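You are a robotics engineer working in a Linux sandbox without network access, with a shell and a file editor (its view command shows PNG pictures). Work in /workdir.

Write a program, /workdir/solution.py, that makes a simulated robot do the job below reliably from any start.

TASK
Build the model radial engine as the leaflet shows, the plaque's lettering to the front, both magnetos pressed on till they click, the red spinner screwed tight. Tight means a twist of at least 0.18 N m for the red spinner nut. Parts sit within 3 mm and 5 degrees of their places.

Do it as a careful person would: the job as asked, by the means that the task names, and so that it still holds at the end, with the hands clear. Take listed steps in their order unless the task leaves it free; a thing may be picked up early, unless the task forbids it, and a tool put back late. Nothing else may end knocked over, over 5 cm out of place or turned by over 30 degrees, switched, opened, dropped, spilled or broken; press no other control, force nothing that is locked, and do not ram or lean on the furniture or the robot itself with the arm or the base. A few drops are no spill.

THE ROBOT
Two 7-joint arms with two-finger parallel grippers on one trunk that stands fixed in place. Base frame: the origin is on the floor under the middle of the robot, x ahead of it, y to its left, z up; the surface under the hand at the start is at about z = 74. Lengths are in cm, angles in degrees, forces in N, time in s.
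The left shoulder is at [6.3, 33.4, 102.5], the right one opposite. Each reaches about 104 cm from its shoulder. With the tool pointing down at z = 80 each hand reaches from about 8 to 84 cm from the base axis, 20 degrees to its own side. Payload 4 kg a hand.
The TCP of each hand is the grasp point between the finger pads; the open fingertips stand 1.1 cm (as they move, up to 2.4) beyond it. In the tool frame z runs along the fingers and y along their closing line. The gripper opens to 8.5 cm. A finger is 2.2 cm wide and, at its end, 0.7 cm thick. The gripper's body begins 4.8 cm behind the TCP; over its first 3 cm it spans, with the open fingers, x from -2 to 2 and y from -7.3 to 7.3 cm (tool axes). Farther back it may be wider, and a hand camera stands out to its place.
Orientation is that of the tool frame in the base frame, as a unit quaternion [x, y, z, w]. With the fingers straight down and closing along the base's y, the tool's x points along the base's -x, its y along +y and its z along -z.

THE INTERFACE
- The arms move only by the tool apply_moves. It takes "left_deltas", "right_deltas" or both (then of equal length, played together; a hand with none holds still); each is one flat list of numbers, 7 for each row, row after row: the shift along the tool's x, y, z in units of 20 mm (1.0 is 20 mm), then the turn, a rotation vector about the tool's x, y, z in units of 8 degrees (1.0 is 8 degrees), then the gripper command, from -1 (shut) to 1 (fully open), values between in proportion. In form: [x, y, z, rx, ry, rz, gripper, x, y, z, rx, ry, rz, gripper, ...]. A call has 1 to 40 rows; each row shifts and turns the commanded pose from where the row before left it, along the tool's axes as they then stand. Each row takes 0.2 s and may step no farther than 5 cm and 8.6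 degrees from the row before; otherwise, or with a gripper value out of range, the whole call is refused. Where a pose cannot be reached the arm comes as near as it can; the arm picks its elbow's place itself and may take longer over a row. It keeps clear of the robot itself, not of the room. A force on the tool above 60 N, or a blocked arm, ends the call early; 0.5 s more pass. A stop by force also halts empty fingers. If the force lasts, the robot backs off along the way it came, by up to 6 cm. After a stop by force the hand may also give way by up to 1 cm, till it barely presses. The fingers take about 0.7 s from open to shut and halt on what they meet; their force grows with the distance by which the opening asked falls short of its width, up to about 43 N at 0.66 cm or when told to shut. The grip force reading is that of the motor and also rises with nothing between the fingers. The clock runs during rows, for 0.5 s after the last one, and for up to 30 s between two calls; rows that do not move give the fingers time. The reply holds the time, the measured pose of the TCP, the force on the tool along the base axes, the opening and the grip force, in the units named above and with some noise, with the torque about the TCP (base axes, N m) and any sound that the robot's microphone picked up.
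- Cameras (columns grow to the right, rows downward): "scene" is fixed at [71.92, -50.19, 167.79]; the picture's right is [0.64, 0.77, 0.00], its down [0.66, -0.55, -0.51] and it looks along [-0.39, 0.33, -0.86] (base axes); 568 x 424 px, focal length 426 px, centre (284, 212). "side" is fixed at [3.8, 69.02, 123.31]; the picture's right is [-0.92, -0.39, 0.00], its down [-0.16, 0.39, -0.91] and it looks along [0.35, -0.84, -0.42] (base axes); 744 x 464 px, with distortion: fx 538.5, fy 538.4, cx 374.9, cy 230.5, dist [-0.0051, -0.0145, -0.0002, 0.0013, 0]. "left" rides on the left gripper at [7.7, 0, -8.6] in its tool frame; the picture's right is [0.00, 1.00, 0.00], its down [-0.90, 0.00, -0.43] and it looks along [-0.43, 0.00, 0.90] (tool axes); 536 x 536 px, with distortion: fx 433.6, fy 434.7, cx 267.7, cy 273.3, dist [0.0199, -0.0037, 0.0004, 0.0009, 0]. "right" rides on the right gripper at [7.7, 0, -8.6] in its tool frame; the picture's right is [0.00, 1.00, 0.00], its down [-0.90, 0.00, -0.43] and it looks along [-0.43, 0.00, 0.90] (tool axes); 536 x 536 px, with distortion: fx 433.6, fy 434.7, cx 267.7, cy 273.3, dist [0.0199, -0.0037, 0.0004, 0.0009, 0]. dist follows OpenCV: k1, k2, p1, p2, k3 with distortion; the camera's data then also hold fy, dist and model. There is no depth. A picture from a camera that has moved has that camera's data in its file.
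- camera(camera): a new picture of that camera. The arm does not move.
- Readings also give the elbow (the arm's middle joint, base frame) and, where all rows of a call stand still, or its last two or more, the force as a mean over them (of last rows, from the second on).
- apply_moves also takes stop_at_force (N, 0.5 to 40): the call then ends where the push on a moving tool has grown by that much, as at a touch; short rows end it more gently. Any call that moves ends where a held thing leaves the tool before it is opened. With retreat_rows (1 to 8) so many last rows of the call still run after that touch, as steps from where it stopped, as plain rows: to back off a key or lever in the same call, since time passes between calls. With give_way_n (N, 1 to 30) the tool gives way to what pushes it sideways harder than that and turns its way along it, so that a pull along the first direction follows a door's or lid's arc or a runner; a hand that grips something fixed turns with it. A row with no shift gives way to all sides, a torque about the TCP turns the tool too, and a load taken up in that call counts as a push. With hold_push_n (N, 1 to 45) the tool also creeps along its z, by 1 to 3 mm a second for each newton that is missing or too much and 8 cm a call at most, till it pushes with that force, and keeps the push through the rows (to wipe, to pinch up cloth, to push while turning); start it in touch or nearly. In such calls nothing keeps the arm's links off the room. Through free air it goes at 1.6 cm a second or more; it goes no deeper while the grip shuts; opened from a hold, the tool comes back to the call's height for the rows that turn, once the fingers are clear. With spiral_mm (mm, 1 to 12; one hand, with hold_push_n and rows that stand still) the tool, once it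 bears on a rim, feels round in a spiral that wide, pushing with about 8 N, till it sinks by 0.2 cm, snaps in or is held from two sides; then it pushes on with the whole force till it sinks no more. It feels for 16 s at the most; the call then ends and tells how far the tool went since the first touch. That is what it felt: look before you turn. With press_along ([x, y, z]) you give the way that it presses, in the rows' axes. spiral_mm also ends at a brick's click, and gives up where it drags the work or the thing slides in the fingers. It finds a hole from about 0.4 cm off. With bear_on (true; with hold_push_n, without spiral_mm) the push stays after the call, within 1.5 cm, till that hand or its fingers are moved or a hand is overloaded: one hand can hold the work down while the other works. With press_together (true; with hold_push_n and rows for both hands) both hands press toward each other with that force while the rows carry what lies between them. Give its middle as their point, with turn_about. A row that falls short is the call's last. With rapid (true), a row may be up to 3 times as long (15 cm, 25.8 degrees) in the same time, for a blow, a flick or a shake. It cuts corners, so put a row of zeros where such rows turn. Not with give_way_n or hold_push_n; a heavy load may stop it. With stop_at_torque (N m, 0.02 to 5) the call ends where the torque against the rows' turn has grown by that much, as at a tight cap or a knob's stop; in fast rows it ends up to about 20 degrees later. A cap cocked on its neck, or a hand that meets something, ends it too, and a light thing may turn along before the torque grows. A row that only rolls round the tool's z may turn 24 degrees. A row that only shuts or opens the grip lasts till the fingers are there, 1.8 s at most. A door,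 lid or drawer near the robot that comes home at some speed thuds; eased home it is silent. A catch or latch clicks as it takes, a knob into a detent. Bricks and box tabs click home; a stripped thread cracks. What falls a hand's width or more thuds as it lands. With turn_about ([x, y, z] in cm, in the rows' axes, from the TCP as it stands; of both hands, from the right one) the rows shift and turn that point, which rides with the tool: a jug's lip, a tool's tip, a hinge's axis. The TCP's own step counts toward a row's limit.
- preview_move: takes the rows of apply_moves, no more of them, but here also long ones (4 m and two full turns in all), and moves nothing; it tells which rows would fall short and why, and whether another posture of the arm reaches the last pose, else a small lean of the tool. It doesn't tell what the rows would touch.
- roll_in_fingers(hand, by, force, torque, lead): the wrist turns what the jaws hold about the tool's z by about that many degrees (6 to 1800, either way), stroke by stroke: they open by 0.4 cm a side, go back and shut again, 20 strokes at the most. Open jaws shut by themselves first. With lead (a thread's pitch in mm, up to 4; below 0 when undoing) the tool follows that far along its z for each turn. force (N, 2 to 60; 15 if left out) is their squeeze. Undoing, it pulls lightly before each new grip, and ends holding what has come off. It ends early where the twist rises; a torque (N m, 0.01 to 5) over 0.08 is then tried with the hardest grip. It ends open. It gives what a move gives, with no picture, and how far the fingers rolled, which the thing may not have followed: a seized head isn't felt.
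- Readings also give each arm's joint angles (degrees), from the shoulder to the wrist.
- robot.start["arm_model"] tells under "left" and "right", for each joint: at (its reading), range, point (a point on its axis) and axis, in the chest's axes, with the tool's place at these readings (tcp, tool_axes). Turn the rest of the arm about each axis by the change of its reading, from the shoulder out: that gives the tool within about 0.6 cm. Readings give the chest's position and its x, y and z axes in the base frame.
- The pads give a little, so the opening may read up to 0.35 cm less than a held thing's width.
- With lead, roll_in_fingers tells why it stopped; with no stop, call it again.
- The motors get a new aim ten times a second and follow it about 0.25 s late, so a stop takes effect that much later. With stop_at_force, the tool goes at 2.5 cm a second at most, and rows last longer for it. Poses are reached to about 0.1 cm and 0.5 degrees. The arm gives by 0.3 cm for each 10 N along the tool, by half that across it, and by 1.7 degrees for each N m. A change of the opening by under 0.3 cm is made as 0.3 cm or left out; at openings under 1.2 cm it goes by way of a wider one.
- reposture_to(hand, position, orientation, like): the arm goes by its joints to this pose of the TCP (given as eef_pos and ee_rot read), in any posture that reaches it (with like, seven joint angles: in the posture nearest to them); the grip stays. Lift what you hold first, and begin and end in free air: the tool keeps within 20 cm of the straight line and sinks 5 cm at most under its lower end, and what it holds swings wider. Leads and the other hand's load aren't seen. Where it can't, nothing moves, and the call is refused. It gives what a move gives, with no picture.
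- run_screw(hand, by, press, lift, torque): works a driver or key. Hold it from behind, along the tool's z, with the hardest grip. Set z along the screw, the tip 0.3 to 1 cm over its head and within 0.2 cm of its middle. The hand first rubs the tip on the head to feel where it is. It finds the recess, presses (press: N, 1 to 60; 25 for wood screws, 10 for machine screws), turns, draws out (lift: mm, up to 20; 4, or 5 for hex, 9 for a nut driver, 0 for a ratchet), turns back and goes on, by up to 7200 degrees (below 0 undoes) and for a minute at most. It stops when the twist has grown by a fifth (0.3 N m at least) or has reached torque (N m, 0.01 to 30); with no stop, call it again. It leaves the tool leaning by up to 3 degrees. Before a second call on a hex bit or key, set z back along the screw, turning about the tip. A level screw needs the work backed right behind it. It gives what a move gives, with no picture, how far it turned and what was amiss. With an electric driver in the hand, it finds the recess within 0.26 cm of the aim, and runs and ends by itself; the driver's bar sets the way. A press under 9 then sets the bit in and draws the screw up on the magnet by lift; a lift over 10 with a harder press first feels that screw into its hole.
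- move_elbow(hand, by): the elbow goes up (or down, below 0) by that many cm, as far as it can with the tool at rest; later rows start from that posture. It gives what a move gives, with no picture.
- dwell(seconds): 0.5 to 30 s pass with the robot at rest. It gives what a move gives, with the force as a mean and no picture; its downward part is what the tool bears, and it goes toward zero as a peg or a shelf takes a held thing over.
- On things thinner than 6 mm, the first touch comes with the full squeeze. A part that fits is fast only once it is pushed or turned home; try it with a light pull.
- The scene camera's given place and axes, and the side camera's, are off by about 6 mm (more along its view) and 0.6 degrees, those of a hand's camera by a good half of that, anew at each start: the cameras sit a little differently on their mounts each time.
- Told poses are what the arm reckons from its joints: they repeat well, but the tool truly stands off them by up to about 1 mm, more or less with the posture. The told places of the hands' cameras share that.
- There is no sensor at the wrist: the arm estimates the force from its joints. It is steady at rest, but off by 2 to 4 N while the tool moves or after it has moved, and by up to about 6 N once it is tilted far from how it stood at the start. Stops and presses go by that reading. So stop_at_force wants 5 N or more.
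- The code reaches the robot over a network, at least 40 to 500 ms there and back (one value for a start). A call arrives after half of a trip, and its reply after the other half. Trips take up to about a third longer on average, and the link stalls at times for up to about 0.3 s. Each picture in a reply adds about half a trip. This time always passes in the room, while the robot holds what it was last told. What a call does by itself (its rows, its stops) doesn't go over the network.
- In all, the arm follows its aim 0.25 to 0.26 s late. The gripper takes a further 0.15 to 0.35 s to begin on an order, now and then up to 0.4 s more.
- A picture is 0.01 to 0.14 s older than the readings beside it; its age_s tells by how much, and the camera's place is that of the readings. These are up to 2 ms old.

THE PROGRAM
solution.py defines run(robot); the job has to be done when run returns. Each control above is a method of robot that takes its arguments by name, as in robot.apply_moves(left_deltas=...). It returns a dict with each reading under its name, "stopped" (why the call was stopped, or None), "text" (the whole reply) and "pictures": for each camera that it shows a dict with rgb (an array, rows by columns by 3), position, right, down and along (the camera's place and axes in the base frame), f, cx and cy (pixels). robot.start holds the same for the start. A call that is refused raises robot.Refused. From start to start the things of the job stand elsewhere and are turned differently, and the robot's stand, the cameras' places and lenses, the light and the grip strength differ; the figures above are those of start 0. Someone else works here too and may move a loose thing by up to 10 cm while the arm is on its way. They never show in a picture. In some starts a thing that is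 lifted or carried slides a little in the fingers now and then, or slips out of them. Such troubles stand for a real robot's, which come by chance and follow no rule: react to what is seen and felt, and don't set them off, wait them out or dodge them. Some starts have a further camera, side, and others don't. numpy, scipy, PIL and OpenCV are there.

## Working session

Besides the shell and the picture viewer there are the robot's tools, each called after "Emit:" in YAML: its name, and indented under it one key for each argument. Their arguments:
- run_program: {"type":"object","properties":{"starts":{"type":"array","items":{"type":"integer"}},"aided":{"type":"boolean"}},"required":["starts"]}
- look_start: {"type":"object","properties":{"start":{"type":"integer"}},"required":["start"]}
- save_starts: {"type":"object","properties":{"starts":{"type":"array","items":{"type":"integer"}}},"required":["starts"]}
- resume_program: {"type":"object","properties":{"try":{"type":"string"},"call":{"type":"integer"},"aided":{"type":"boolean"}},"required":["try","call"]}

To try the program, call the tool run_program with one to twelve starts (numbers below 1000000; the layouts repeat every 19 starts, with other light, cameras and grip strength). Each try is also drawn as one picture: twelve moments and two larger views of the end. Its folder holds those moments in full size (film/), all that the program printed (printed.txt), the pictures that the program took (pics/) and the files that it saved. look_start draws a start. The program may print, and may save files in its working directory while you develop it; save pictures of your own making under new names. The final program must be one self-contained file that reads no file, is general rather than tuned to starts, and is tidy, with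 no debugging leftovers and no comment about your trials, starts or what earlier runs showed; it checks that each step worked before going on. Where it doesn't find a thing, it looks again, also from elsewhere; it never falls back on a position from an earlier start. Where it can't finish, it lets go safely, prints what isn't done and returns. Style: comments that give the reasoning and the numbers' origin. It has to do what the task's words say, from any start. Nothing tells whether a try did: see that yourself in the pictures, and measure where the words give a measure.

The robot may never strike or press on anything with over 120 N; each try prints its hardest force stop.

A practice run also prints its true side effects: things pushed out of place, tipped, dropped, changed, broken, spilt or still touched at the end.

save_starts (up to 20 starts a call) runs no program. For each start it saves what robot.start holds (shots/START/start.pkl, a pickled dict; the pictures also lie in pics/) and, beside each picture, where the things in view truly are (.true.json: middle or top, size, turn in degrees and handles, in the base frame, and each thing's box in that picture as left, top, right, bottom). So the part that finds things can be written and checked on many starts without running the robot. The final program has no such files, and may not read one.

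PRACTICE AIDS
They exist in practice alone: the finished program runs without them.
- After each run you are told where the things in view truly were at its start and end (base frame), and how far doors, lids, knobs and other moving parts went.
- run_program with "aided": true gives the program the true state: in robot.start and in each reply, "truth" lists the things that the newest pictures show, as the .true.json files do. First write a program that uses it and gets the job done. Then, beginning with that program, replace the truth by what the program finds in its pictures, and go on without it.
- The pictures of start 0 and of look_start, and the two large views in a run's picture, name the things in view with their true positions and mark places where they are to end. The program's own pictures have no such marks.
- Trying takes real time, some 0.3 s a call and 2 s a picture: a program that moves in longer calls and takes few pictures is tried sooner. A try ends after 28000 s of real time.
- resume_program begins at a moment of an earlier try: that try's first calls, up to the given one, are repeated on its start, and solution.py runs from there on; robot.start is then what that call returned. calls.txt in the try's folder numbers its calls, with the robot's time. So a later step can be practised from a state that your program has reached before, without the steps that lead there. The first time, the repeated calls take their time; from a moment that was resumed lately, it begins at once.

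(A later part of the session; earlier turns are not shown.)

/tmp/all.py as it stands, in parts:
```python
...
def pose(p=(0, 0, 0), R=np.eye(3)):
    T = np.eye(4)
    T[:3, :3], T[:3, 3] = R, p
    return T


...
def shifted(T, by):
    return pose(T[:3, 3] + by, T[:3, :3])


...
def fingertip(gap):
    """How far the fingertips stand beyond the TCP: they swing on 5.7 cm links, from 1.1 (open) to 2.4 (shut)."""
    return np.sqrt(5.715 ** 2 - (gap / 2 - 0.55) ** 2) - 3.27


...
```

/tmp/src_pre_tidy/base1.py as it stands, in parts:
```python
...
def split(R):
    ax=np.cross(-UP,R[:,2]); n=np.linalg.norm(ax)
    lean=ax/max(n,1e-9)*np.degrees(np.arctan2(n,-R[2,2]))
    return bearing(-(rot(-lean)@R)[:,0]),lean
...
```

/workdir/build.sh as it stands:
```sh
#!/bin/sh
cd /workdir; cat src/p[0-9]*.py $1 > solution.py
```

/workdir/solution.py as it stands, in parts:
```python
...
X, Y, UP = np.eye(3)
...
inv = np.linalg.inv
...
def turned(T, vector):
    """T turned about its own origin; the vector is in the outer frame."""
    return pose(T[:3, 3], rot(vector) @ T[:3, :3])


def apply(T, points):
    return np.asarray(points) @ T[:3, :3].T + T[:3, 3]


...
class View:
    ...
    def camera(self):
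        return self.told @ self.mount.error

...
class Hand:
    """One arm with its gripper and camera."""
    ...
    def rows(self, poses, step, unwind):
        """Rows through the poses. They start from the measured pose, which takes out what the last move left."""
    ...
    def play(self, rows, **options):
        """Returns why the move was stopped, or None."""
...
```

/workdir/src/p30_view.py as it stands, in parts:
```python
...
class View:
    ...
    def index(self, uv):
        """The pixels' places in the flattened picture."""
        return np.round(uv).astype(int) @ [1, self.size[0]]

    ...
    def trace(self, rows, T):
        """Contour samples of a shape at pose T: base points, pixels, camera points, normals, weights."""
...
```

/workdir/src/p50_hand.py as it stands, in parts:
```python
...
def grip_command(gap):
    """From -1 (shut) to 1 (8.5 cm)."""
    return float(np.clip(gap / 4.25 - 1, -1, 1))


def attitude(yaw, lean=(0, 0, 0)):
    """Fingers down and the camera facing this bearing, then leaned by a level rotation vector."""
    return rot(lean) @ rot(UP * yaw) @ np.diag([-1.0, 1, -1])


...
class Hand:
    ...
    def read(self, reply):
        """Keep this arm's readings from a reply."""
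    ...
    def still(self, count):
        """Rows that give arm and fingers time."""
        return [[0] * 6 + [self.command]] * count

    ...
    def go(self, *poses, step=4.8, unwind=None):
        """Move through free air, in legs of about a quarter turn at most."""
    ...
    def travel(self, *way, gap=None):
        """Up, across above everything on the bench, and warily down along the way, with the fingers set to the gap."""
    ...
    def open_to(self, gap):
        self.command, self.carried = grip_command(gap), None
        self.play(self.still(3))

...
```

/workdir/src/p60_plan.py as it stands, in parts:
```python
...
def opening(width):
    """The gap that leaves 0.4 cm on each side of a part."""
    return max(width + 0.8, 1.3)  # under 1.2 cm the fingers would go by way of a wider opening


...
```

View /workdir/v/a.png

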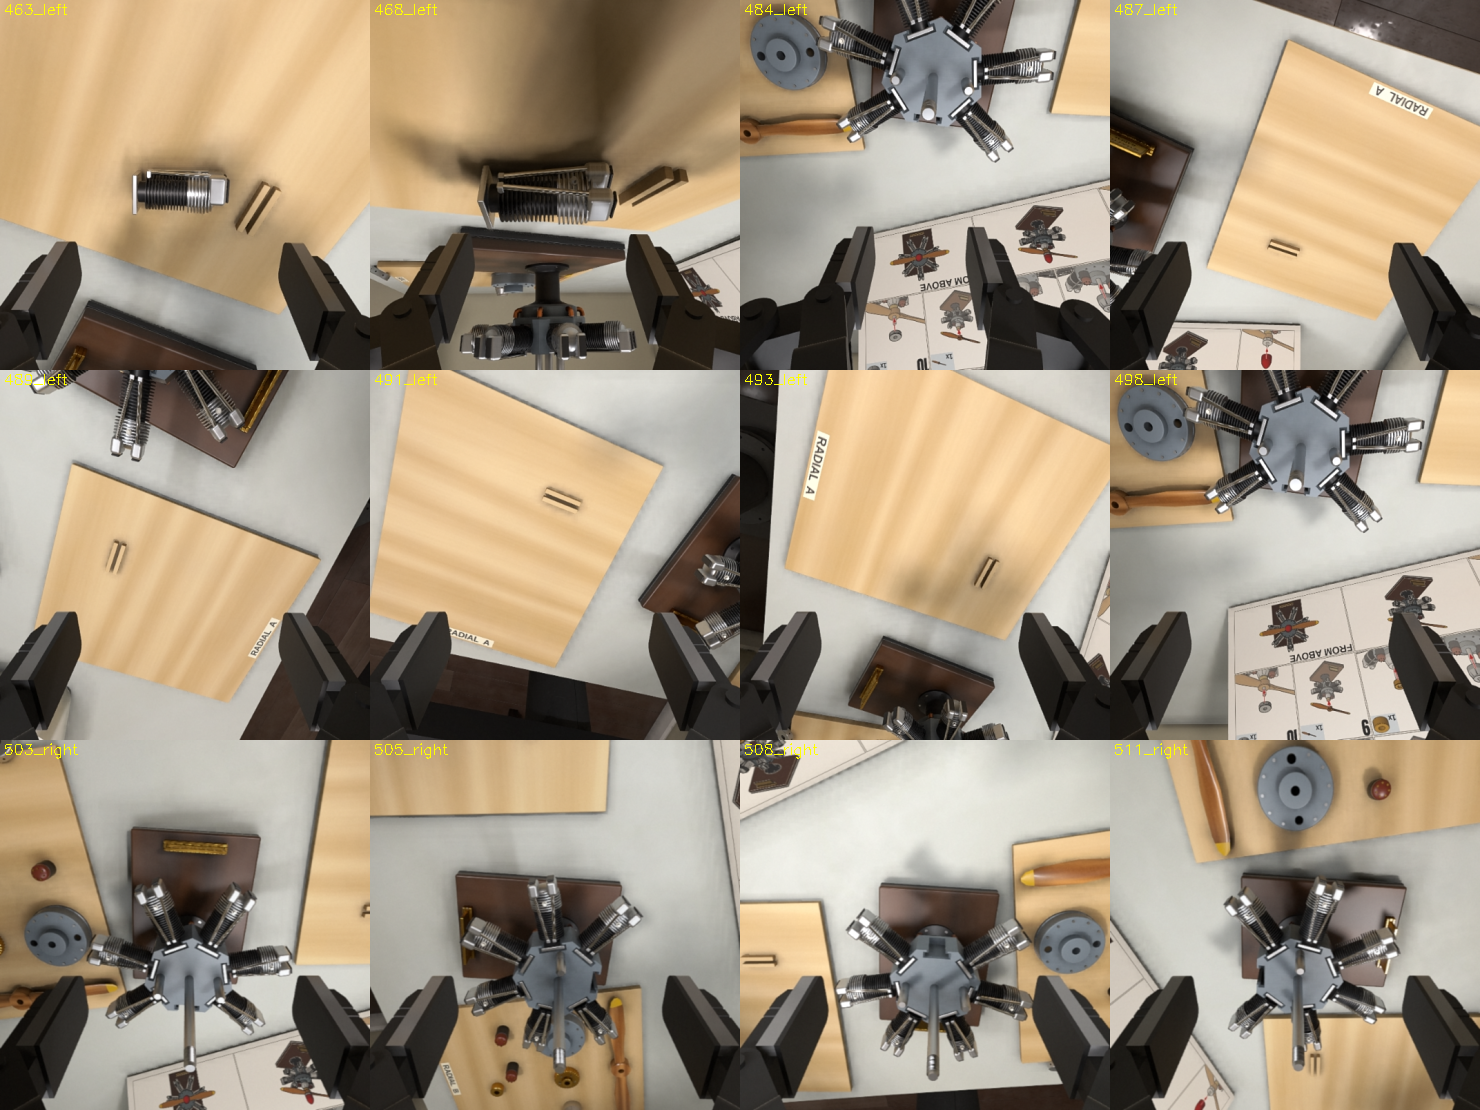

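```bash
cd /workdir && cp solution.py /tmp/final_031.py && cat > src/exp7.py <<'E'


import json
np.set_printoptions(precision=2, suppress=True, linewidth=200)
def run(robot):
    h=Hand(robot,'left'); h.command=-1.0
    def show(tag,r):
        t=[x for x in (r.get('truth') or []) if 'cylinder' in x['name']]
        t=[x for x in t if abs(x['middle'][2]-83.3)>.1]
        x=' | '.join(l for l in r['text'].split('\n') if l and not l.startswith(('left_','right_','chest','time_s','truth')))
        print(tag,r['time_s'],h.T[:3,3],h.T[:3,2],h.T[:3,1],'gap',h.gap,r.get('left_grasp_force'),[(x['middle'],apply(inv(h.T),np.array(x['middle']))) for x in t],x[:150])
    def pic(tag):
        r=robot.camera(camera='left'); show(tag,{**h.reply,**r})
    print(h.joints); show('start',robot.start); pic('p')
    for k in range(6):
        h.play(h.rows([turned(h.T,UP*(20 if k%2 else -20))],4.8,None)); show('m',h.reply); pic('p')
        if h.gap<5: break
    for k in range(3):
        r=robot.camera(camera='scene'); show('s',{**h.reply,**r})
E
./build.sh src/exp7.py; cat shots/0/pics/000_left.true.json 2>/dev/null | head -c 500
```

```text
{"time_s": 0.0, "things": [{"name": "engine stand", "centre": [37.4, -11.4, 83.9], "size": [13.0, 17.8, 19.9], "yaw": 109.0, "tilt": 0, "foot_top_z": [74.0, 93.9], "box": [-6, 29, 205, 295]}, {"name": "engine cylinder", "centre": [29.0, 15.3, 76.3], "size": [6.0, 2.6, 2.7], "yaw": -19.0, "tilt": 0, "foot_top_z": [74.9, 77.6], "box": [405, 6, 481, 112]}, {"name": "engine cylinder", "centre": [25.9, 8.6, 76.2], "size": [6.0, 2.6, 2.7], "yaw": -30.0, "tilt": 4, "foot_top_z": [74.7, 77.8], "box": [3
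```

```bash
cd /workdir && sed -i "s/x\['middle'\]/x['centre']/g" src/exp7.py && ./build.sh src/exp7.py && python3 -c "import solution"
```

```text
(no output)
```

Emit:
resume_program:
  try: "031_start5703"
  call: 425
  aided: true

```text
start 5703: the program ran to its end; ended at 1038 s after 6 calls; force stops 0; side effects: engine cylinder on the floor; picture: runs/032_start5703/film.png
truly, at the start (base frame, cm): engine stand middle [58.2, -4.0, 83.9], turned -101.0 degrees; engine cylinder middle [42.3, 10.5, 76.1], turned 124.0 degrees; engine cylinder middle [52.7, 11.6, 76.3], turned 21.0 degrees; engine cylinder middle [42.1, 21.7, 76.3], turned 67.0 degrees; engine cylinder middle [45.3, 27.9, 76.3], turned 177.0 degrees; engine cylinder middle [50.1, 20.0, 76.3], turned 82.0 degrees; engine cylinder middle [57.6, 22.3, 76.3], turned 71.0 degrees; engine cylinder middle [55.5, 30.6, 76.3], turned 114.0 degrees; brass plaque middle [60.7, 17.3, 76.2], turned -96.0 degrees; cam gear middle [59.0, -28.4, 75.6], turned -89.0 degrees; front cover middle [58.9, -19.4, 76.3], turned -89.0 degrees; nose case middle [59.1, -35.7, 76.0], turned -89.0 degrees; thrust collar middle [48.1, -29.6, 75.4], turned 65.0 degrees; wooden propeller middle [67.0, -26.9, 75.6], turned -89.0 degrees; hub plate middle [39.7, -19.0, 75.0], turned -37.0 degrees; magneto middle [51.2, -18.5, 76.0], turned -89.0 degrees
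truly, at the end (base frame, cm): engine stand middle [58.2, -4.0, 83.9], turned -101.0 degrees; engine cylinder middle [63.3, -9.9, 83.3], turned -63.0 degrees; engine cylinder middle [55.7, -0.8, 83.3], turned 143.0 degrees; engine cylinder middle [60.4, 1.5, 83.3], turned 92.0 degrees; engine cylinder middle [-45.6, -58.6, 2.2], turned 112.0 degrees; engine cylinder middle [58.1, -10.0, 83.3], turned -114.0 degrees; engine cylinder middle [65.2, -0.6, 83.3], turned 40.0 degrees; engine cylinder middle [54.7, -6.0, 83.3], turned -165.0 degrees; brass plaque middle [50.7, -2.6, 77.3], turned -101.0 degrees; cam gear middle [59.0, -28.4, 75.6], turned -89.0 degrees; front cover middle [58.9, -19.4, 76.3], turned -89.0 degrees; nose case middle [59.1, -35.7, 76.0], turned -89.0 degrees; thrust collar middle [48.1, -29.6, 75.4], turned 65.0 degrees; wooden propeller middle [67.0, -26.9, 75.6], turned -89.0 degrees; hub plate middle [39.7, -19.0, 75.0], turned -37.0 degrees; magneto middle [51.2, -18.5, 76.0], turned -89.0 degrees
[-14.9, 40.9, -14.7, 77.6, -37.3, 84.2, 55.6]
start 1035.3 [ 53.26  16.56 100.47] [-0.23 -0.74 -0.64] [-0.57 -0.43  0.7 ] gap 6.05 42.0 [([52.7, 15.5, 99.4], array([-0.23,  0.03,  1.59]))] left hand out of reach, approached as far as the arm can: row 1
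p 1035.3 [ 53.26  16.56 100.47] [-0.23 -0.74 -0.64] [-0.57 -0.43  0.7 ] gap 6.05 42.0 [([52.7, 15.5, 99.4], array([-0.23,  0.03,  1.59]))] taken
m 1036.9 [ 53.16  16.52 100.47] [-0.44 -0.63 -0.65] [-0.68 -0.24  0.69] gap 3.08 1.5 [([2.8, -21.8, 18.5], array([-27.38, -13.46,  98.96]))] left joints allow a turn about the tool's z of: [170.0, -250.0] | heard: thud | stopped in row 5 (left hand): the held thing left the tool; the comman
p 1036.9 [ 53.16  16.52 100.47] [-0.44 -0.63 -0.65] [-0.68 -0.24  0.69] gap 3.08 1.5 [([-7.7, -33.9, 3.5], array([-29.37, -13.82, 120.81]))] taken
s 1036.9 [ 53.16  16.52 100.47] [-0.44 -0.63 -0.65] [-0.68 -0.24  0.69] gap 3.08 1.5 [([-21.7, -49.7, 4.6], array([-25.56,   0.26, 136.11]))] taken
s 1036.9 [ 53.16  16.52 100.47] [-0.44 -0.63 -0.65] [-0.68 -0.24  0.69] gap 3.08 1.5 [([-32.5, -56.3, 5.9], array([-26.63,  10.08, 144.13]))] taken
s 1036.9 [ 53.16  16.52 100.47] [-0.44 -0.63 -0.65] [-0.68 -0.24  0.69] gap 3.08 1.5 [([-41.2, -58.5, 3.8], array([-30.8 ,  15.06, 150.67]))] taken
```

```bash
cd /workdir; ls runs/032_start5703/pics runs/032_start5703/film; grep -n "def fingertip" -A6 src/p*.py; grep -n "def cylinder" -A32 src/p20_parts.py; grep -n '"cylinder"' src/p20_parts.py; python3 - <<'E'
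import cv2,glob,numpy as np
fs=sorted(glob.glob('/workdir/runs/032_start5703/pics/*left.png')); print(fs)
ims=[cv2.imread(f) for f in fs[-2:]]+[cv2.imread('/workdir/runs/030_start3808/pics/457_left.png'),cv2.imread('/workdir/runs/030_start3808/pics/533_right.png')]
ims=[cv2.resize(i[236:],None,fx=1.4,fy=1.4) for i in ims]
cv2.imwrite('/workdir/v/a.png',np.vstack([np.hstack(ims[:2]),np.hstack(ims[2:])]))
E
```

```text
runs/032_start5703/film:
00_0s.png
01_39s.png
02_80s.png
03_123s.png
04_219s.png
05_307s.png
06_386s.png
07_542s.png
08_747s.png
09_921s.png
10_1037s.png
11_1038s.png

runs/032_start5703/pics:
479_left.json
479_left.png
481_left.json
481_left.png
482_scene.json
482_scene.png
483_scene.json
483_scene.png
484_scene.json
484_scene.png
src/p20_parts.py:16:def fingertip(gap):
src/p20_parts.py-17-    """How far the fingertips stand beyond the TCP: they swing on 5.7 cm links, from 1.1 (open) to 2.4 (shut)."""
src/p20_parts.py-18-    return np.sqrt(5.715 ** 2 - (gap / 2 - 0.55) ** 2) - 3.27
src/p20_parts.py-19-
src/p20_parts.py-20-
src/p20_parts.py-21-def finger_boxes(gap, margin=0.0):
src/p20_parts.py-22-    """Corners of boxes around each finger's pad, its backing and its joint, in the tool's frame."""
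97:def cylinder_shape():
98-    """Origin in the back of the flange, x along the barrel, the push rods toward z."""
99-    s = Shape(0.14)
100-    s.box([0, 0.225], [-0.971, 0.971], [-1.256, 1.256], 0, (2, 2))
101-    axis, fins, head_end = turn(Y * 90), 1.134, 4.804
102-    s.lathe([(0.661, 0.225), (0.661, 0.816)], axis, weight=0.5)
103-    s.lathe([(fins, 0.816), (fins, 3.42)], axis, weight=0.6)  # the fins make a ragged outline
104-    s.lathe([(1.269, 3.42), (1.269, head_end)], axis, weight=0.6)
105-    s.ring(fins, 0.816, axis, 0.4)
106-    for side in (-1, 1):
107-        s.box([head_end, 5.846], [side * 0.332, side * 1.121], [-0.472, 1.442], 0.255, (0.8, 0))  # rocker box
108-        s.box([5.846, 6.005], [side * 0.454, side * 1.008], [-0.26, 1.227], 0.04, (1.2, 0))  # its dark lid
109-        s.box([0.768, 0.948], [side * 0.127, side * 0.402], [0.9, 1.45], 0.03, (1.2, 0))  # tappet
110-        foot, rod = np.array([0.948, side * 0.294, 1.293]), np.array([3.856, side * 0.436, 0.032])
111-        s.lathe([(0.123, 0), (0.123, norm(rod))], pose(foot, rot(swing(UP, rod))))
112-    s.paint_rings("black", [(fins, x) for x in (1.1, 1.7, 2.3, 2.9)], axis)
113-    s.paint("steel", np.r_[grid([5.1, 5.3, 5.5], [-0.85, -0.6, 0.6, 0.85], [-0.472, 1.442]),
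114-                           grid([5.1, 5.5], [-1.121, 1.121], [0, 0.5, 1])])
115-    return s
116-
117-
118-def plaque_shape():
119-    """Origin in the middle of its lower edge, the lettering toward x."""
120-    s = Shape(0.2)
121-    s.crispness = 0.8  # its faces mirror the ground
122-    s.box([-0.15, 0.15], [-2.8, 2.8], [0, 2.7])
123-    for x, y in grid([-0.15, 0.15], [-2.8, 2.8]):
124-        s.line((x, y, 0.3), (x, y, 2.7), 2)
125-        s.line((x, 0, 2.7), (x, y, 2.7))
126-        s.line((x, 0, 0), (x, y, 0), 0.2)  # mostly hidden by rails or groove
127-        s.line((0, y, 2.7), (0.6 * x, y, 2.7), 1.5, 0.05)
128-    s.paint("brass", grid([-0.15, 0.15], span(-2.5, 2.5, 0.5), [1.3, 1.9, 2.5]))
129-    s.paint("brass", grid([0], span(-2.6, 2.6, 0.3), [2.7]))
211:         "cylinder": [turn(UP * a) @ pose([3.12, 0, 9.2]) for a in SLOTS],
224:          "plaque": plaque_shape(), "cylinder": cylinder_shape(), "cam gear": gear_shape(),
['/workdir/runs/032_start5703/pics/479_left.png', '/workdir/runs/032_start5703/pics/481_left.png']
```

View /workdir/v/a.png

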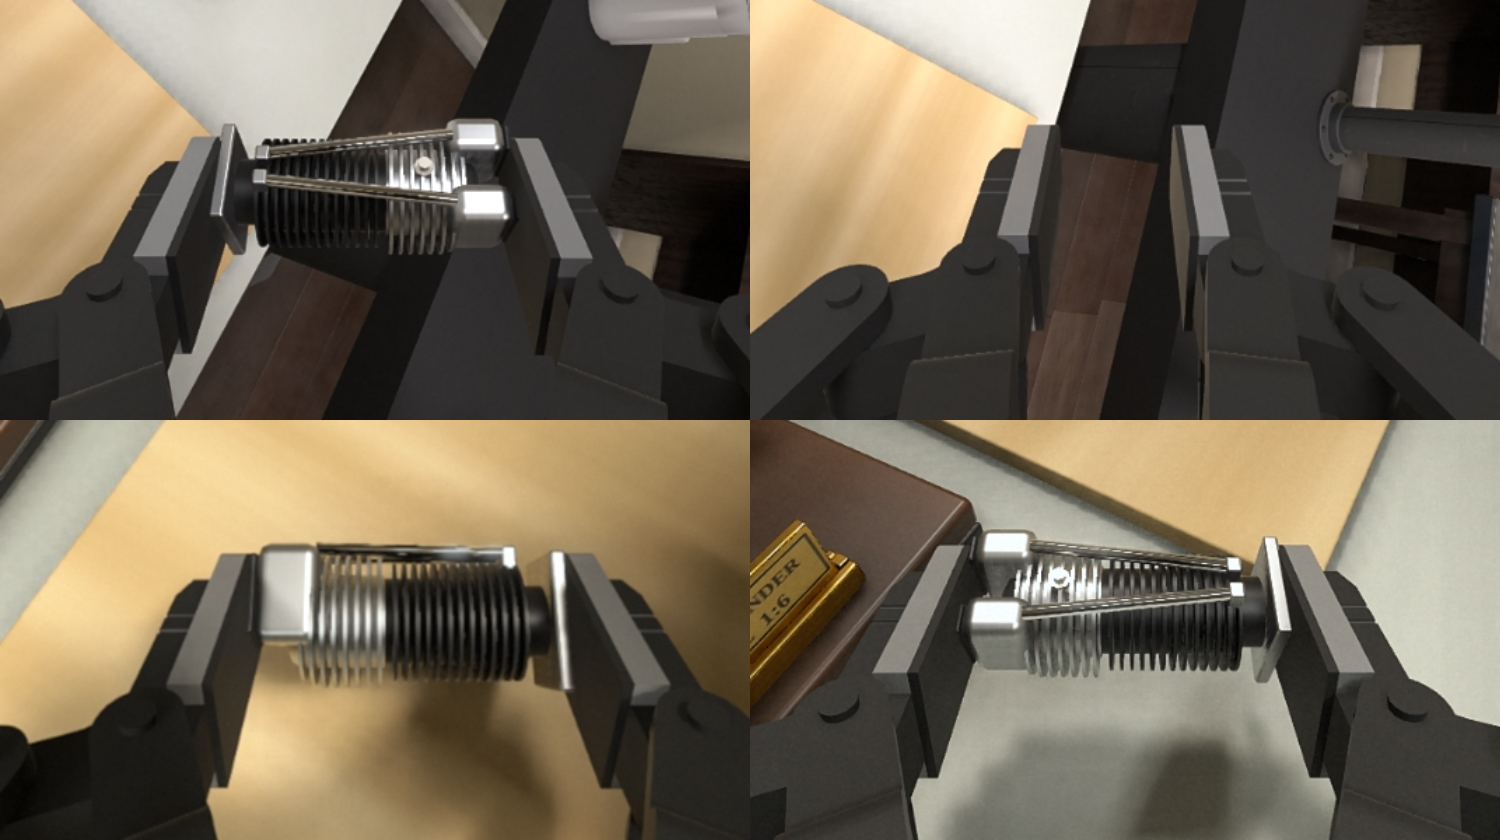

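```bash
cd /workdir && python3 - <<'E'
import glob,re
for f in sorted(glob.glob('runs/0*/trace.txt')):
    L=open(f).read().split('\n')
    for i,l in enumerate(L):
        if ' plan cylinder' in l and 'w6.0' in l and i and 'STEP' not in L[i-1]:
            o=[]
            for m in L[i+1:i+60]:
                if 'STEP' in m: break
                if 'slid' in m or 'PRINT' in m: o.append(re.sub(r'\s+',' ',m)[:90])
            if o: print(f.split('/')[1],re.sub(r'\s+',' ',l[l.index('tilt'):])[:75],'||',' ; '.join(o[:2]))
E
```

```text
017_start19 tilt 179 left c3.0 w6.0 lean -48>42 held [-0.22 3. 1.44] RELAY cylinder [29 || 440 1308s PRINT cylinder: it slipped out of the fingers
018_start43 tilt 92 left c8.4 w6.0 lean -20>64 held [ 0.41 -3. 1.72] RELAY cylinder [42 || 239 628s follow_slide 0.47/248 [-0.05 0.03 0.01 -0.43 -0.5 -0.29] ; 239 628s slid [-0.05 0.02 0.01] [ 0. 0. -0.]
018_start43 tilt 85 left c5.5 w6.0 lean -39>47 held [-0.22 3. 1.72] RELAY cylinder [42. || 279 744s PRINT cylinder: a finger landed on something
018_start43 tilt 89 left c6.2 w6.0 lean 43>-47 held [ 0.22 -3. 1.85] RELAY cylinder [42 || 300 820s follow_slide 0.37/205 [-0.04 0. 0.12 -0.14 -3.28 -0.53] ; 300 820s slid [0.04 0. 0.04] [-0.11 -2.65 -0.43]
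018_start43 tilt 100 left c6.6 w6.0 lean 52>-47 held [0.22 3. 1.97] RELAY cylinder [42. || 373 1040s follow_slide 0.36/223 [ 0.01 -0.05 -0.02 0.79 0.91 0.91] ; 373 1040s slid [ 0.01 -0.05 0.01] [0.06 0.07 0.07]
018_start43 tilt 179 left c3.9 w6.0 lean -41>48 held [-0.2 -3. 1.17] RELAY cylinder [41 || 416 1158s PRINT cylinder: it slipped out of the fingers
018_start44 tilt 14 left c1.6 w6.0 lean 14>17 held [-0.09 -3. 1.38] RELAY cylinder [39. || 391 1110s follow_slide 0.39/218 [-0.03 0.04 0.03 -0.37 0.87 -0.06] ; 391 1110s slid [-0.01 0.04 -0.01] [-0. -0. -0.]
019_start52 tilt 91 left c5.0 w6.0 lean -3>61 held [-0.3 3. 1.77] RELAY cylinder [47.5  || 358 1001s slid [-0.16 -0.04 -0. ] [-0. -0. -0.]
019_start52 tilt 179 left c4.2 w6.0 lean -36>54 held [-0.18 -3. 1.15] RELAY cylinder [4 || 412 1201s slid [ 0.14 -0.04 0.11] [ 0. -0. 0.]
019_start52 tilt 90 left c3.8 w6.0 lean -48>42 held [ 0.5 -3. 1.75] RELAY cylinder [47. || 431 1273s slid [ 0.01 -0. 0.01] [ 0.02 -3.67 -0.42]
019_start53 tilt 137 left c4.4 w6.0 lean -48>61 held [-0.3 -3. 1.24] RELAY cylinder [32 || 298 979s slid [-0.04 0.01 -0. ] [0. 0. 0.]
019_start54 tilt 90 left c5.6 w6.0 lean -36>53 held [-0.24 -3. 1.7 ] RELAY cylinder [32 || 280 813s PRINT cylinder: the hand touched something on its way down
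019_start54 tilt 91 left c5.6 w6.0 lean -37>53 held [-0.24 -3. 1.7 ] RELAY cylinder [32 || 292 864s PRINT cylinder: the hand touched something on its way down
019_start54 tilt 90 left c5.6 w6.0 lean -36>53 held [-0.24 -3. 1.7 ] RELAY cylinder [32 || 303 914s PRINT cylinder: the hand touched something on its way down
019_start54 tilt 90 left c5.6 w6.0 lean -37>53 held [-0.24 -3. 1.7 ] RELAY cylinder [32 || 315 965s PRINT cylinder: the hand touched something on its way down
019_start54 tilt 90 left c5.6 w6.0 lean -36>53 held [-0.24 -3. 1.7 ] RELAY cylinder [32 || 326 1014s PRINT cylinder: the hand touched something on its way down
019_start54 tilt 89 left c5.4 w6.0 lean -35>53 held [-0.24 -3. 1.57] RELAY cylinder [32 || 337 1063s PRINT cylinder: the hand touched something on its way down
019_start54 tilt 89 left c5.4 w6.0 lean -36>53 held [-0.24 -3. 1.57] RELAY cylinder [32 || 349 1115s PRINT cylinder: the hand touched something on its way down
019_start54 tilt 90 left c5.6 w6.0 lean -36>53 held [-0.24 -3. 1.7 ] RELAY cylinder [32 || 360 1163s PRINT cylinder: the hand touched something on its way down
019_start54 tilt 91 left c5.7 w6.0 lean -37>53 held [-0.24 -3. 1.7 ] RELAY cylinder [32 || 372 1215s PRINT cylinder: the hand touched something on its way down
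019_start54 tilt 90 left c5.6 w6.0 lean -36>53 held [-0.24 -3. 1.7 ] RELAY cylinder [32 || 383 1264s PRINT cylinder: the hand touched something on its way down
019_start54 tilt 90 left c5.8 w6.0 lean 42>-47 held [0.22 3. 1.85] RELAY cylinder [32.2 || 394 1318s PRINT cylinder: the hand touched something on its way down
019_start54 tilt 90 left c5.6 w6.0 lean -36>53 held [-0.24 -3. 1.7 ] RELAY cylinder [32 || 405 1370s PRINT cylinder: the hand touched something on its way down
019_start54 tilt 90 left c5.6 w6.0 lean -36>53 held [-0.24 -3. 1.7 ] RELAY cylinder [32 || 416 1417s PRINT cylinder: the hand touched something on its way down
019_start54 tilt 91 left c5.7 w6.0 lean -37>53 held [-0.24 -3. 1.7 ] RELAY cylinder [32 || 428 1468s PRINT cylinder: the hand touched something on its way down
019_start54 tilt 90 left c5.6 w6.0 lean -36>53 held [-0.24 -3. 1.7 ] RELAY cylinder [32 || 439 1516s PRINT cylinder: the hand touched something on its way down
019_start54 tilt 91 left c5.7 w6.0 lean -37>53 held [-0.24 -3. 1.7 ] RELAY cylinder [32 || 451 1567s PRINT cylinder: the hand touched something on its way down ; 451 1567s PRINT Stopped: the cylinder could not be fitted. Not fitted: 2 cylinder, 1 cam g
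020_start67 tilt 101 left c4.1 w6.0 lean -47>53 held [-0.24 3. 1.57] RELAY cylinder [33 || 264 741s slid [-0.06 -0.02 0.03] [-0. 0. 0.]
020_start67 tilt 91 left c9.1 w6.0 lean -25>65 held [-0.27 -3. 1.52] RELAY cylinder [33 || 318 918s PRINT cylinder: a finger landed on something
020_start67 tilt 90 left c9.8 w6.0 lean -24>65 held [-0.27 -3. 1.52] RELAY cylinder [33 || 335 987s PRINT cylinder: a finger landed on something
020_start67 tilt 91 left c10.7 w6.0 lean -25>65 held [-0.27 -3. 1.52] RELAY cylinder [3 || 352 1054s PRINT cylinder: a finger landed on something
020_start67 tilt 90 left c11.3 w6.0 lean -24>65 held [-0.27 -3. 1.37] RELAY cylinder [3 || 369 1122s PRINT cylinder: a finger landed on something
020_start67 tilt 90 left c12.2 w6.0 lean -24>65 held [-0.27 -3. 1.52] RELAY cylinder [3 || 386 1190s PRINT cylinder: a finger landed on something
020_start67 tilt 90 left c12.8 w6.0 lean -24>65 held [-0.27 -3. 1.37] RELAY cylinder [3 || 403 1258s PRINT cylinder: a finger landed on something
020_start67 tilt 90 left c13.7 w6.0 lean -24>65 held [-0.27 -3. 1.37] RELAY cylinder [3 || 420 1324s PRINT cylinder: a finger landed on something
020_start67 tilt 91 left c14.7 w6.0 lean -25>65 held [-0.27 -3. 1.52] RELAY cylinder [3 || 437 1393s PRINT cylinder: a finger landed on something
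020_start67 tilt 90 left c15.4 w6.0 lean -24>65 held [-0.27 -3. 1.52] RELAY cylinder [3 || 454 1462s PRINT cylinder: a finger landed on something
020_start67 tilt 90 left c16.2 w6.0 lean -24>65 held [-0.27 -3. 1.52] RELAY cylinder [3 || 477 1554s slid [-0.04 0.02 0.01] [-0. 0. -0.]
020_start73 tilt 89 left c4.7 w6.0 lean -6>56 held [ 0.4 -3. 1.68] RELAY cylinder [31.  || 299 867s slid [-0.08 0.02 0. ] [-0. 0. -0.]
020_start73 tilt 89 right c3.5 w6.0 lean -42>48 held [-0.22 3. 1.85] RELAY cylinder [31 || 345 1038s slid [-0.05 -0. 0.03] [-0. -0. -0.]
020_start85 tilt 89 left c5.3 w6.0 lean 59>-29 held [-0.55 3. 1.5 ] RELAY cylinder [49. || 307 992s slid [ 0.01 -0.03 0.02] [-0. -0. -0.]
021_start102 tilt 89 left c3.4 w6.0 lean -47>42 held [-0.2 3. 1.75] RELAY cylinder [37.5 || 131 360s slid [ 0.05 -0.01 0.04] [-0. -0. 0.]
021_start102 tilt 0 left c1.5 w6.0 lean 17>18 held [-0.09 -3. 1.38] RELAY cylinder [39.  || 382 1135s slid [-0.01 0.02 -0.01] [ 0. -0. 0.]
021_start69 tilt 89 left c2.7 w6.0 lean -41>47 held [-0.22 -3. 1.59] RELAY cylinder [54 || 312 797s slid [-0.08 0.02 0.04] [-0. 0. 0.]
021_start70 tilt 89 left c5.1 w6.0 lean -12>64 held [0.41 3. 1.72] RELAY cylinder [40.2 || 134 352s slid [-0.04 -0.02 0.01] [-0. -0. 0.]
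021_start93 tilt 89 left c3.7 w6.0 lean -18>58 held [-0.29 -3. 1.34] RELAY cylinder [39 || 283 813s slid [-0.06 0.02 0.01] [-0.07 -3.29 0.48]
022_start57 tilt 89 left c3.0 w6.0 lean -41>47 held [-0.22 -3. 1.72] RELAY cylinder [36 || 346 921s slid [0. 0.02 0. ] [-0. 0. -0.]
022_start58 tilt 100 left c4.0 w6.0 lean -46>53 held [-0.24 -3. 1.7 ] RELAY cylinder [3 || 338 977s slid [-0.07 0.03 0.03] [ 0.05 -2.33 0.01]
022_start62 tilt 93 left c5.3 w6.0 lean 41>-53 held [ 0.24 -3. 1.7 ] RELAY cylinder [42 || 231 682s slid [0.02 0.02 0.01] [-0. 0. -0.]
022_start62 tilt 101 left c5.9 w6.0 lean 60>-42 held [-0.5 3. 1.75] RELAY cylinder [42. || 277 842s slid [ 0.02 -0.02 0.02] [ 0. -0. 0.]
022_start62 tilt 179 left c4.4 w6.0 lean -42>48 held [-0.2 -3. 1.3] RELAY cylinder [41. || 329 996s slid [-0.02 -0.01 -0.02] [ 0. 0. -0.]
022_start62 tilt 90 left c4.2 w6.0 lean -48>42 held [-0.2 -3. 1.88] RELAY cylinder [41. || 349 1068s slid [0. 0. 0.] [ 0. -0. -0.]
022_start63 tilt 88 right c4.2 w6.0 lean -37>-36 held [0.24 3. 1.48] aside RELAY cylind || 260 704s slid [-0.04 0. -0.02] [ 0. 0. -0.]
022_start63 tilt 90 left c2.6 w6.0 lean 5>6 held [ 0.4 -3. 1.06] RELAY cylinder [37. 14 || 473 1307s slid [0.11 0.02 0.08] [-0.04 -8.31 -0.09]
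022_start63 tilt 97 left c3.9 w6.0 lean -56>42 held [ 0.5 -3. 1.62] RELAY cylinder [37. || 486 1351s PRINT cylinder: it is no longer where it was
022_start63 tilt 100 left c4.0 w6.0 lean -52>47 held [-0.22 -3. 1.85] RELAY cylinder [3 || 528 1485s slid [ 0.01 -0.02 0.01] [-0.12 9.81 0.23]
029_start3800 tilt 91 left c3.1 w6.0 lean -49>42 held [-0.2 -3. 1.88] RELAY cylinder [37. || 413 996s slid [-0.02 0.02 0.01] [-0. -0. 0.]
029_start3805 tilt 94 left c5.3 w6.0 lean 41>-53 held [ 0.24 -3. 1.7 ] RELAY cylinder [42 || 316 764s slid [-0.01 -0. -0.01] [ 0. -0. 0.]
029_start3805 tilt 90 left c5.3 w6.0 lean 36>-53 held [ 0.24 -3. 1.7 ] RELAY cylinder [42 || 420 1037s PRINT cylinder: it slipped out of the fingers
029_start3805 tilt 100 left c5.7 w6.0 lean -53>47 held [ 0.48 -3. 1.85] RELAY cylinder [4 || 492 1227s slid [-0.03 0. 0.02] [ 0. -0. 0.]
029_start3805 tilt 179 left c4.3 w6.0 lean -42>48 held [-0.2 -3. 1.17] RELAY cylinder [42 || 556 1396s slid [-0. 0.01 -0. ] [-0. 0. -0.]
029_start3805 tilt 90 left c4.1 w6.0 lean -42>47 held [-0.22 -3. 1.72] RELAY cylinder [42 || 584 1476s slid [-0.15 0. 0.08] [0. 0. 0.]
029_start3810 tilt 102 left c4.4 w6.0 lean -48>53 held [-0.24 3. 1.7 ] RELAY cylinder [33 || 305 771s slid [-0.07 -0.01 0.03] [-0. -0. 0.]
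029_start3810 tilt 90 left c5.4 w6.0 lean 25>-52 held [0.27 3. 1.9 ] RELAY cylinder [33.2 || 382 979s slid [0. 0. 0.] [-0. 0. 0.]
029_start3814 tilt 90 left c4.5 w6.0 lean -31>59 held [-0.26 3. 1.67] RELAY cylinder [47. || 238 509s slid [-0.17 0.01 0.08] [ 0. 0. -0.]
029_start3815 tilt 138 left c4.7 w6.0 lean -48>61 held [-0.3 -3. 1.24] RELAY cylinder [32 || 215 518s slid [-0.06 0.02 -0. ] [0. 0. 0.]
029_start3815 tilt 31 left c1.7 w6.0 lean -4>29 held [-0.15 3. 1.35] RELAY cylinder [32.5 || 522 1469s slid [-0.02 -0.02 -0.02] [ 0. -0. 0.]
029_start3815 tilt 31 left c1.9 w6.0 lean 6>36 held [-0.18 -3. 1.34] RELAY cylinder [32.5 || 584 1652s slid [-0.04 0. -0.03] [-0. 0. -0.]
```

```bash
cd /workdir && python3 - <<'E'
s=open('src/exp7.py').read()
i=s.index("    print(h.joints)")
s=s[:i]+'''    h.command=grip_command(h.gap-0.2)
    for k in range(8):
        h.play(h.rows([turned(h.T,UP*(20 if k%2 else -20))],4.8,None)); show('m',h.reply)
        if k in (0,7): pic('p')
        if h.reply['left_grasp_force']<4: break
    for k in range(2):
        h.read(robot.dwell(seconds=1)); show('d',h.reply)
'''
open('src/exp7.py','w').write(s)
E
./build.sh src/exp7.py
```

```text
(no output)
```

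Emit:
resume_program:
  try: "031_start5703"
  call: 425
  aided: true

```text
start 5703: the program ran to its end; ended at 1052 s after 12 calls; force stops 0; side effects: engine cylinder is still touched; picture: runs/033_start5703/film.png
truly, at the start (base frame, cm): engine stand middle [58.2, -4.0, 83.9], turned -101.0 degrees; engine cylinder middle [42.3, 10.5, 76.1], turned 124.0 degrees; engine cylinder middle [52.7, 11.6, 76.3], turned 21.0 degrees; engine cylinder middle [42.1, 21.7, 76.3], turned 67.0 degrees; engine cylinder middle [45.3, 27.9, 76.3], turned 177.0 degrees; engine cylinder middle [50.1, 20.0, 76.3], turned 82.0 degrees; engine cylinder middle [57.6, 22.3, 76.3], turned 71.0 degrees; engine cylinder middle [55.5, 30.6, 76.3], turned 114.0 degrees; brass plaque middle [60.7, 17.3, 76.2], turned -96.0 degrees; cam gear middle [59.0, -28.4, 75.6], turned -89.0 degrees; front cover middle [58.9, -19.4, 76.3], turned -89.0 degrees; nose case middle [59.1, -35.7, 76.0], turned -89.0 degrees; thrust collar middle [48.1, -29.6, 75.4], turned 65.0 degrees; wooden propeller middle [67.0, -26.9, 75.6], turned -89.0 degrees; hub plate middle [39.7, -19.0, 75.0], turned -37.0 degrees; magneto middle [51.2, -18.5, 76.0], turned -89.0 degrees
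truly, at the end (base frame, cm): engine stand middle [58.2, -4.0, 83.9], turned -101.0 degrees; engine cylinder middle [63.3, -9.9, 83.3], turned -63.0 degrees; engine cylinder middle [55.7, -0.8, 83.3], turned 143.0 degrees; engine cylinder middle [60.4, 1.5, 83.3], turned 92.0 degrees; engine cylinder middle [52.7, 15.5, 99.4], turned -143.0 degrees; engine cylinder middle [58.1, -10.0, 83.3], turned -114.0 degrees; engine cylinder middle [65.2, -0.6, 83.3], turned 40.0 degrees; engine cylinder middle [54.7, -6.0, 83.3], turned -165.0 degrees; brass plaque middle [50.7, -2.6, 77.3], turned -101.0 degrees; cam gear middle [59.0, -28.4, 75.6], turned -89.0 degrees; front cover middle [58.9, -19.4, 76.3], turned -89.0 degrees; nose case middle [59.1, -35.7, 76.0], turned -89.0 degrees; thrust collar middle [48.1, -29.6, 75.4], turned 65.0 degrees; wooden propeller middle [67.0, -26.9, 75.6], turned -89.0 degrees; hub plate middle [39.7, -19.0, 75.0], turned -37.0 degrees; magneto middle [51.2, -18.5, 76.0], turned -89.0 degrees
m 1036.9 [ 53.22  16.51 100.48] [-0.47 -0.61 -0.63] [-0.68 -0.2   0.7 ] gap 6.05 7.0 [([52.4, 15.7, 99.4], array([-0.19, -0.03,  1.57]))] left joints allow a turn about the tool's z of: [170.0, -250.0]
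p 1036.9 [ 53.22  16.51 100.48] [-0.47 -0.61 -0.63] [-0.68 -0.2   0.7 ] gap 6.05 7.0 [([52.4, 15.7, 99.4], array([-0.19, -0.03,  1.57]))] taken
m 1038.6 [ 53.21  16.55 100.45] [-0.23 -0.73 -0.64] [-0.58 -0.43  0.69] gap 6.05 7.1 [([52.7, 15.5, 99.4], array([-0.19,  0.02,  1.56]))] left joints allow a turn about the tool's z of: [190.0, -250.0]
m 1040.2 [ 53.19  16.49 100.4 ] [-0.47 -0.61 -0.64] [-0.69 -0.2   0.7 ] gap 6.05 7.0 [([52.4, 15.7, 99.4], array([-0.16,  0.01,  1.49]))] left joints allow a turn about the tool's z of: [170.0, -250.0]
m 1041.8 [ 53.23  16.57 100.4 ] [-0.23 -0.73 -0.64] [-0.58 -0.43  0.7 ] gap 6.05 7.1 [([52.7, 15.6, 99.4], array([-0.23,  0.02,  1.47]))] left joints allow a turn about the tool's z of: [190.0, -250.0]
m 1043.4 [ 53.24  16.57 100.42] [-0.47 -0.61 -0.64] [-0.69 -0.21  0.7 ] gap 6.05 7.5 [([52.4, 15.8, 99.4], array([-0.21,  0.03,  1.52]))] left joints allow a turn about the tool's z of: [170.0, -250.0]
m 1045.0 [ 53.22  16.61 100.42] [-0.23 -0.73 -0.64] [-0.58 -0.43  0.7 ] gap 6.05 7.0 [([52.7, 15.6, 99.4], array([-0.2 ,  0.02,  1.51]))] left joints allow a turn about the tool's z of: [190.0, -250.0]
m 1046.6 [ 53.25  16.48 100.41] [-0.47 -0.61 -0.64] [-0.69 -0.2   0.7 ] gap 6.05 7.1 [([52.4, 15.7, 99.4], array([-0.21,  0.04,  1.52]))] left joints allow a turn about the tool's z of: [170.0, -250.0]
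m 1048.2 [ 53.21  16.55 100.52] [-0.23 -0.73 -0.64] [-0.58 -0.43  0.69] gap 6.05 7.4 [([52.7, 15.5, 99.5], array([-0.18,  0.04,  1.54]))] left joints allow a turn about the tool's z of: [190.0, -250.0]
p 1048.2 [ 53.21  16.55 100.52] [-0.23 -0.73 -0.64] [-0.58 -0.43  0.69] gap 6.05 7.4 [([52.7, 15.6, 99.5], array([-0.23, -0.01,  1.47]))] taken
d 1049.9 [ 53.19  16.57 100.46] [-0.23 -0.73 -0.64] [-0.58 -0.43  0.7 ] gap 6.05 7.2 [([52.7, 15.5, 99.4], array([-0.16,  0.  ,  1.58]))] 
d 1051.5 [ 53.19  16.57 100.46] [-0.23 -0.73 -0.64] [-0.58 -0.43  0.7 ] gap 6.05 7.3 [([52.7, 15.5, 99.4], array([-0.16,  0.  ,  1.58]))]
```

```bash
cd /workdir && python3 - <<'E'
s=open('src/exp7.py').read()
i=s.index("    h.command=grip_command(h.gap-0.2)")
s=s[:i]+'''    g=h.gap; h.command=grip_command(g-0.3); o=[]
    F=lambda h:(h.gap,h.reply[h.side+'_grasp_force'])
    for k in range(4):
        h.play(h.rows([turned(h.T,UP*(20 if k%2 else -20))],4.8,None)); o.append(F(h))
    print('left .3',o)
    h.go(shifted(h.T,[-5,12,0]))
    r=Hand(robot,'right'); r.read(h.reply)
    for name,p,w,yaw in (('collar',(48.1,-29.6,75.45),2.0,0),('magneto',(51.2,-18.5,76.1),1.8,0),('gear',(59.0,-28.4,75.35),3.8,-90),('nose',(59.1,-35.7,75.45),3.04,-90),('cover',(58.9,-19.4,76.1),7.2,-45)):
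        T=pose(np.array(p)+UP*(fingertip(w)-.25),attitude(yaw))
        try: r.travel(T,gap=opening(w))
        except Trouble as e: print(name,e); continue
        o=[('open',round(opening(w),2),F(r))]
        for d in (.4,.3,.2):
            r.command=-1.; r.play(r.still(4)); a=F(r)
            r.command=grip_command(r.gap-d); r.play(r.still(1)); b=F(r); r.play(r.still(2)); o.append((d,a,b,F(r)))
        r.open_to(opening(w)); r.go(shifted(r.T,UP*4)); r.command=grip_command(w-.3); r.play(r.still(2)); o.append(('empty',F(r)))
        print(name,o)
    print('left',F(h.read(r.reply) and h))
'''
open('src/exp7.py','w').write(s)
E
./build.sh src/exp7.py
```

```text
(no output)
```

Emit:
resume_program:
  try: "031_start5703"
  call: 425
  aided: true

```text
start 5703: the program ran to its end; ended at 1193 s after 81 calls; force stops 0; side effects: engine cylinder is still touched; picture: runs/034_start5703/film.png
truly, at the start (base frame, cm): engine stand middle [58.2, -4.0, 83.9], turned -101.0 degrees; engine cylinder middle [42.3, 10.5, 76.1], turned 124.0 degrees; engine cylinder middle [52.7, 11.6, 76.3], turned 21.0 degrees; engine cylinder middle [42.1, 21.7, 76.3], turned 67.0 degrees; engine cylinder middle [45.3, 27.9, 76.3], turned 177.0 degrees; engine cylinder middle [50.1, 20.0, 76.3], turned 82.0 degrees; engine cylinder middle [57.6, 22.3, 76.3], turned 71.0 degrees; engine cylinder middle [55.5, 30.6, 76.3], turned 114.0 degrees; brass plaque middle [60.7, 17.3, 76.2], turned -96.0 degrees; cam gear middle [59.0, -28.4, 75.6], turned -89.0 degrees; front cover middle [58.9, -19.4, 76.3], turned -89.0 degrees; nose case middle [59.1, -35.7, 76.0], turned -89.0 degrees; thrust collar middle [48.1, -29.6, 75.4], turned 65.0 degrees; wooden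 propeller middle [67.0, -26.9, 75.6], turned -89.0 degrees; hub plate middle [39.7, -19.0, 75.0], turned -37.0 degrees; magneto middle [51.2, -18.5, 76.0], turned -89.0 degrees
truly, at the end (base frame, cm): engine stand middle [58.2, -4.0, 83.9], turned -101.0 degrees; engine cylinder middle [63.3, -9.9, 83.3], turned -63.0 degrees; engine cylinder middle [55.7, -0.8, 83.3], turned 143.0 degrees; engine cylinder middle [60.4, 1.5, 83.3], turned 92.0 degrees; engine cylinder middle [47.8, 27.4, 99.4], turned -143.0 degrees; engine cylinder middle [58.1, -10.0, 83.3], turned -114.0 degrees; engine cylinder middle [65.2, -0.6, 83.3], turned 40.0 degrees; engine cylinder middle [54.7, -6.0, 83.3], turned -165.0 degrees; brass plaque middle [50.7, -2.6, 77.3], turned -101.0 degrees; cam gear middle [59.1, -28.4, 75.6], turned -89.0 degrees; front cover middle [59.0, -19.3, 76.3], turned -90.0 degrees; nose case middle [59.1, -35.7, 76.0], turned -89.0 degrees; thrust collar middle [48.1, -29.7, 75.4], turned 66.0 degrees; wooden propeller middle [67.0, -26.9, 75.6], turned -89.0 degrees; hub plate middle [39.7, -19.0, 75.0], turned -37.0 degrees; magneto middle [51.2, -18.5, 76.0], turned -89.0 degrees
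left .3 [(6.05, 10.8), (6.05, 11.3), (6.05, 11.5), (6.05, 11.4)]
collar [('open', 2.8, (2.88, 0.1)), (0.4, (2.04, 42.4), (2.04, 15.1), (2.04, 14.8)), (0.3, (2.04, 42.9), (2.04, 11.4), (2.04, 11.0)), (0.2, (2.04, 41.6), (2.04, 7.2), (2.04, 8.0)), ('empty', (1.68, 0.0))]
magneto [('open', 2.6, (2.55, 0.1)), (0.4, (1.79, 42.6), (1.79, 14.9), (1.79, 15.1)), (0.3, (1.79, 42.6), (1.79, 10.7), (1.79, 10.5)), (0.2, (1.79, 42.1), (1.79, 7.6), (1.79, 7.7)), ('empty', (1.51, 0.1))]
gear [('open', 4.6, (4.65, 0.1)), (0.4, (3.81, 42.1), (3.81, 19.0), (3.81, 18.9)), (0.3, (3.81, 41.4), (3.81, 10.4), (3.81, 10.7)), (0.2, (3.81, 40.4), (3.81, 6.6), (3.81, 6.4)), ('empty', (3.47, 0.0))]
nose [('open', 3.84, (3.89, 0.0)), (0.4, (3.05, 43.1), (3.05, 18.9), (3.05, 18.7)), (0.3, (3.05, 41.1), (3.05, 11.0), (3.05, 11.4)), (0.2, (3.05, 40.3), (3.05, 6.8), (3.05, 7.2)), ('empty', (2.69, 0.1))]
cover [('open', 8.0, (8.09, 0.0)), (0.4, (7.17, 42.3), (7.17, 14.5), (7.17, 14.5)), (0.3, (7.17, 41.3), (7.17, 10.5), (7.17, 10.5)), (0.2, (7.17, 40.5), (7.17, 7.1), (7.17, 7.3)), ('empty', (6.92, 0.0))]
left (6.05, 11.3)
```

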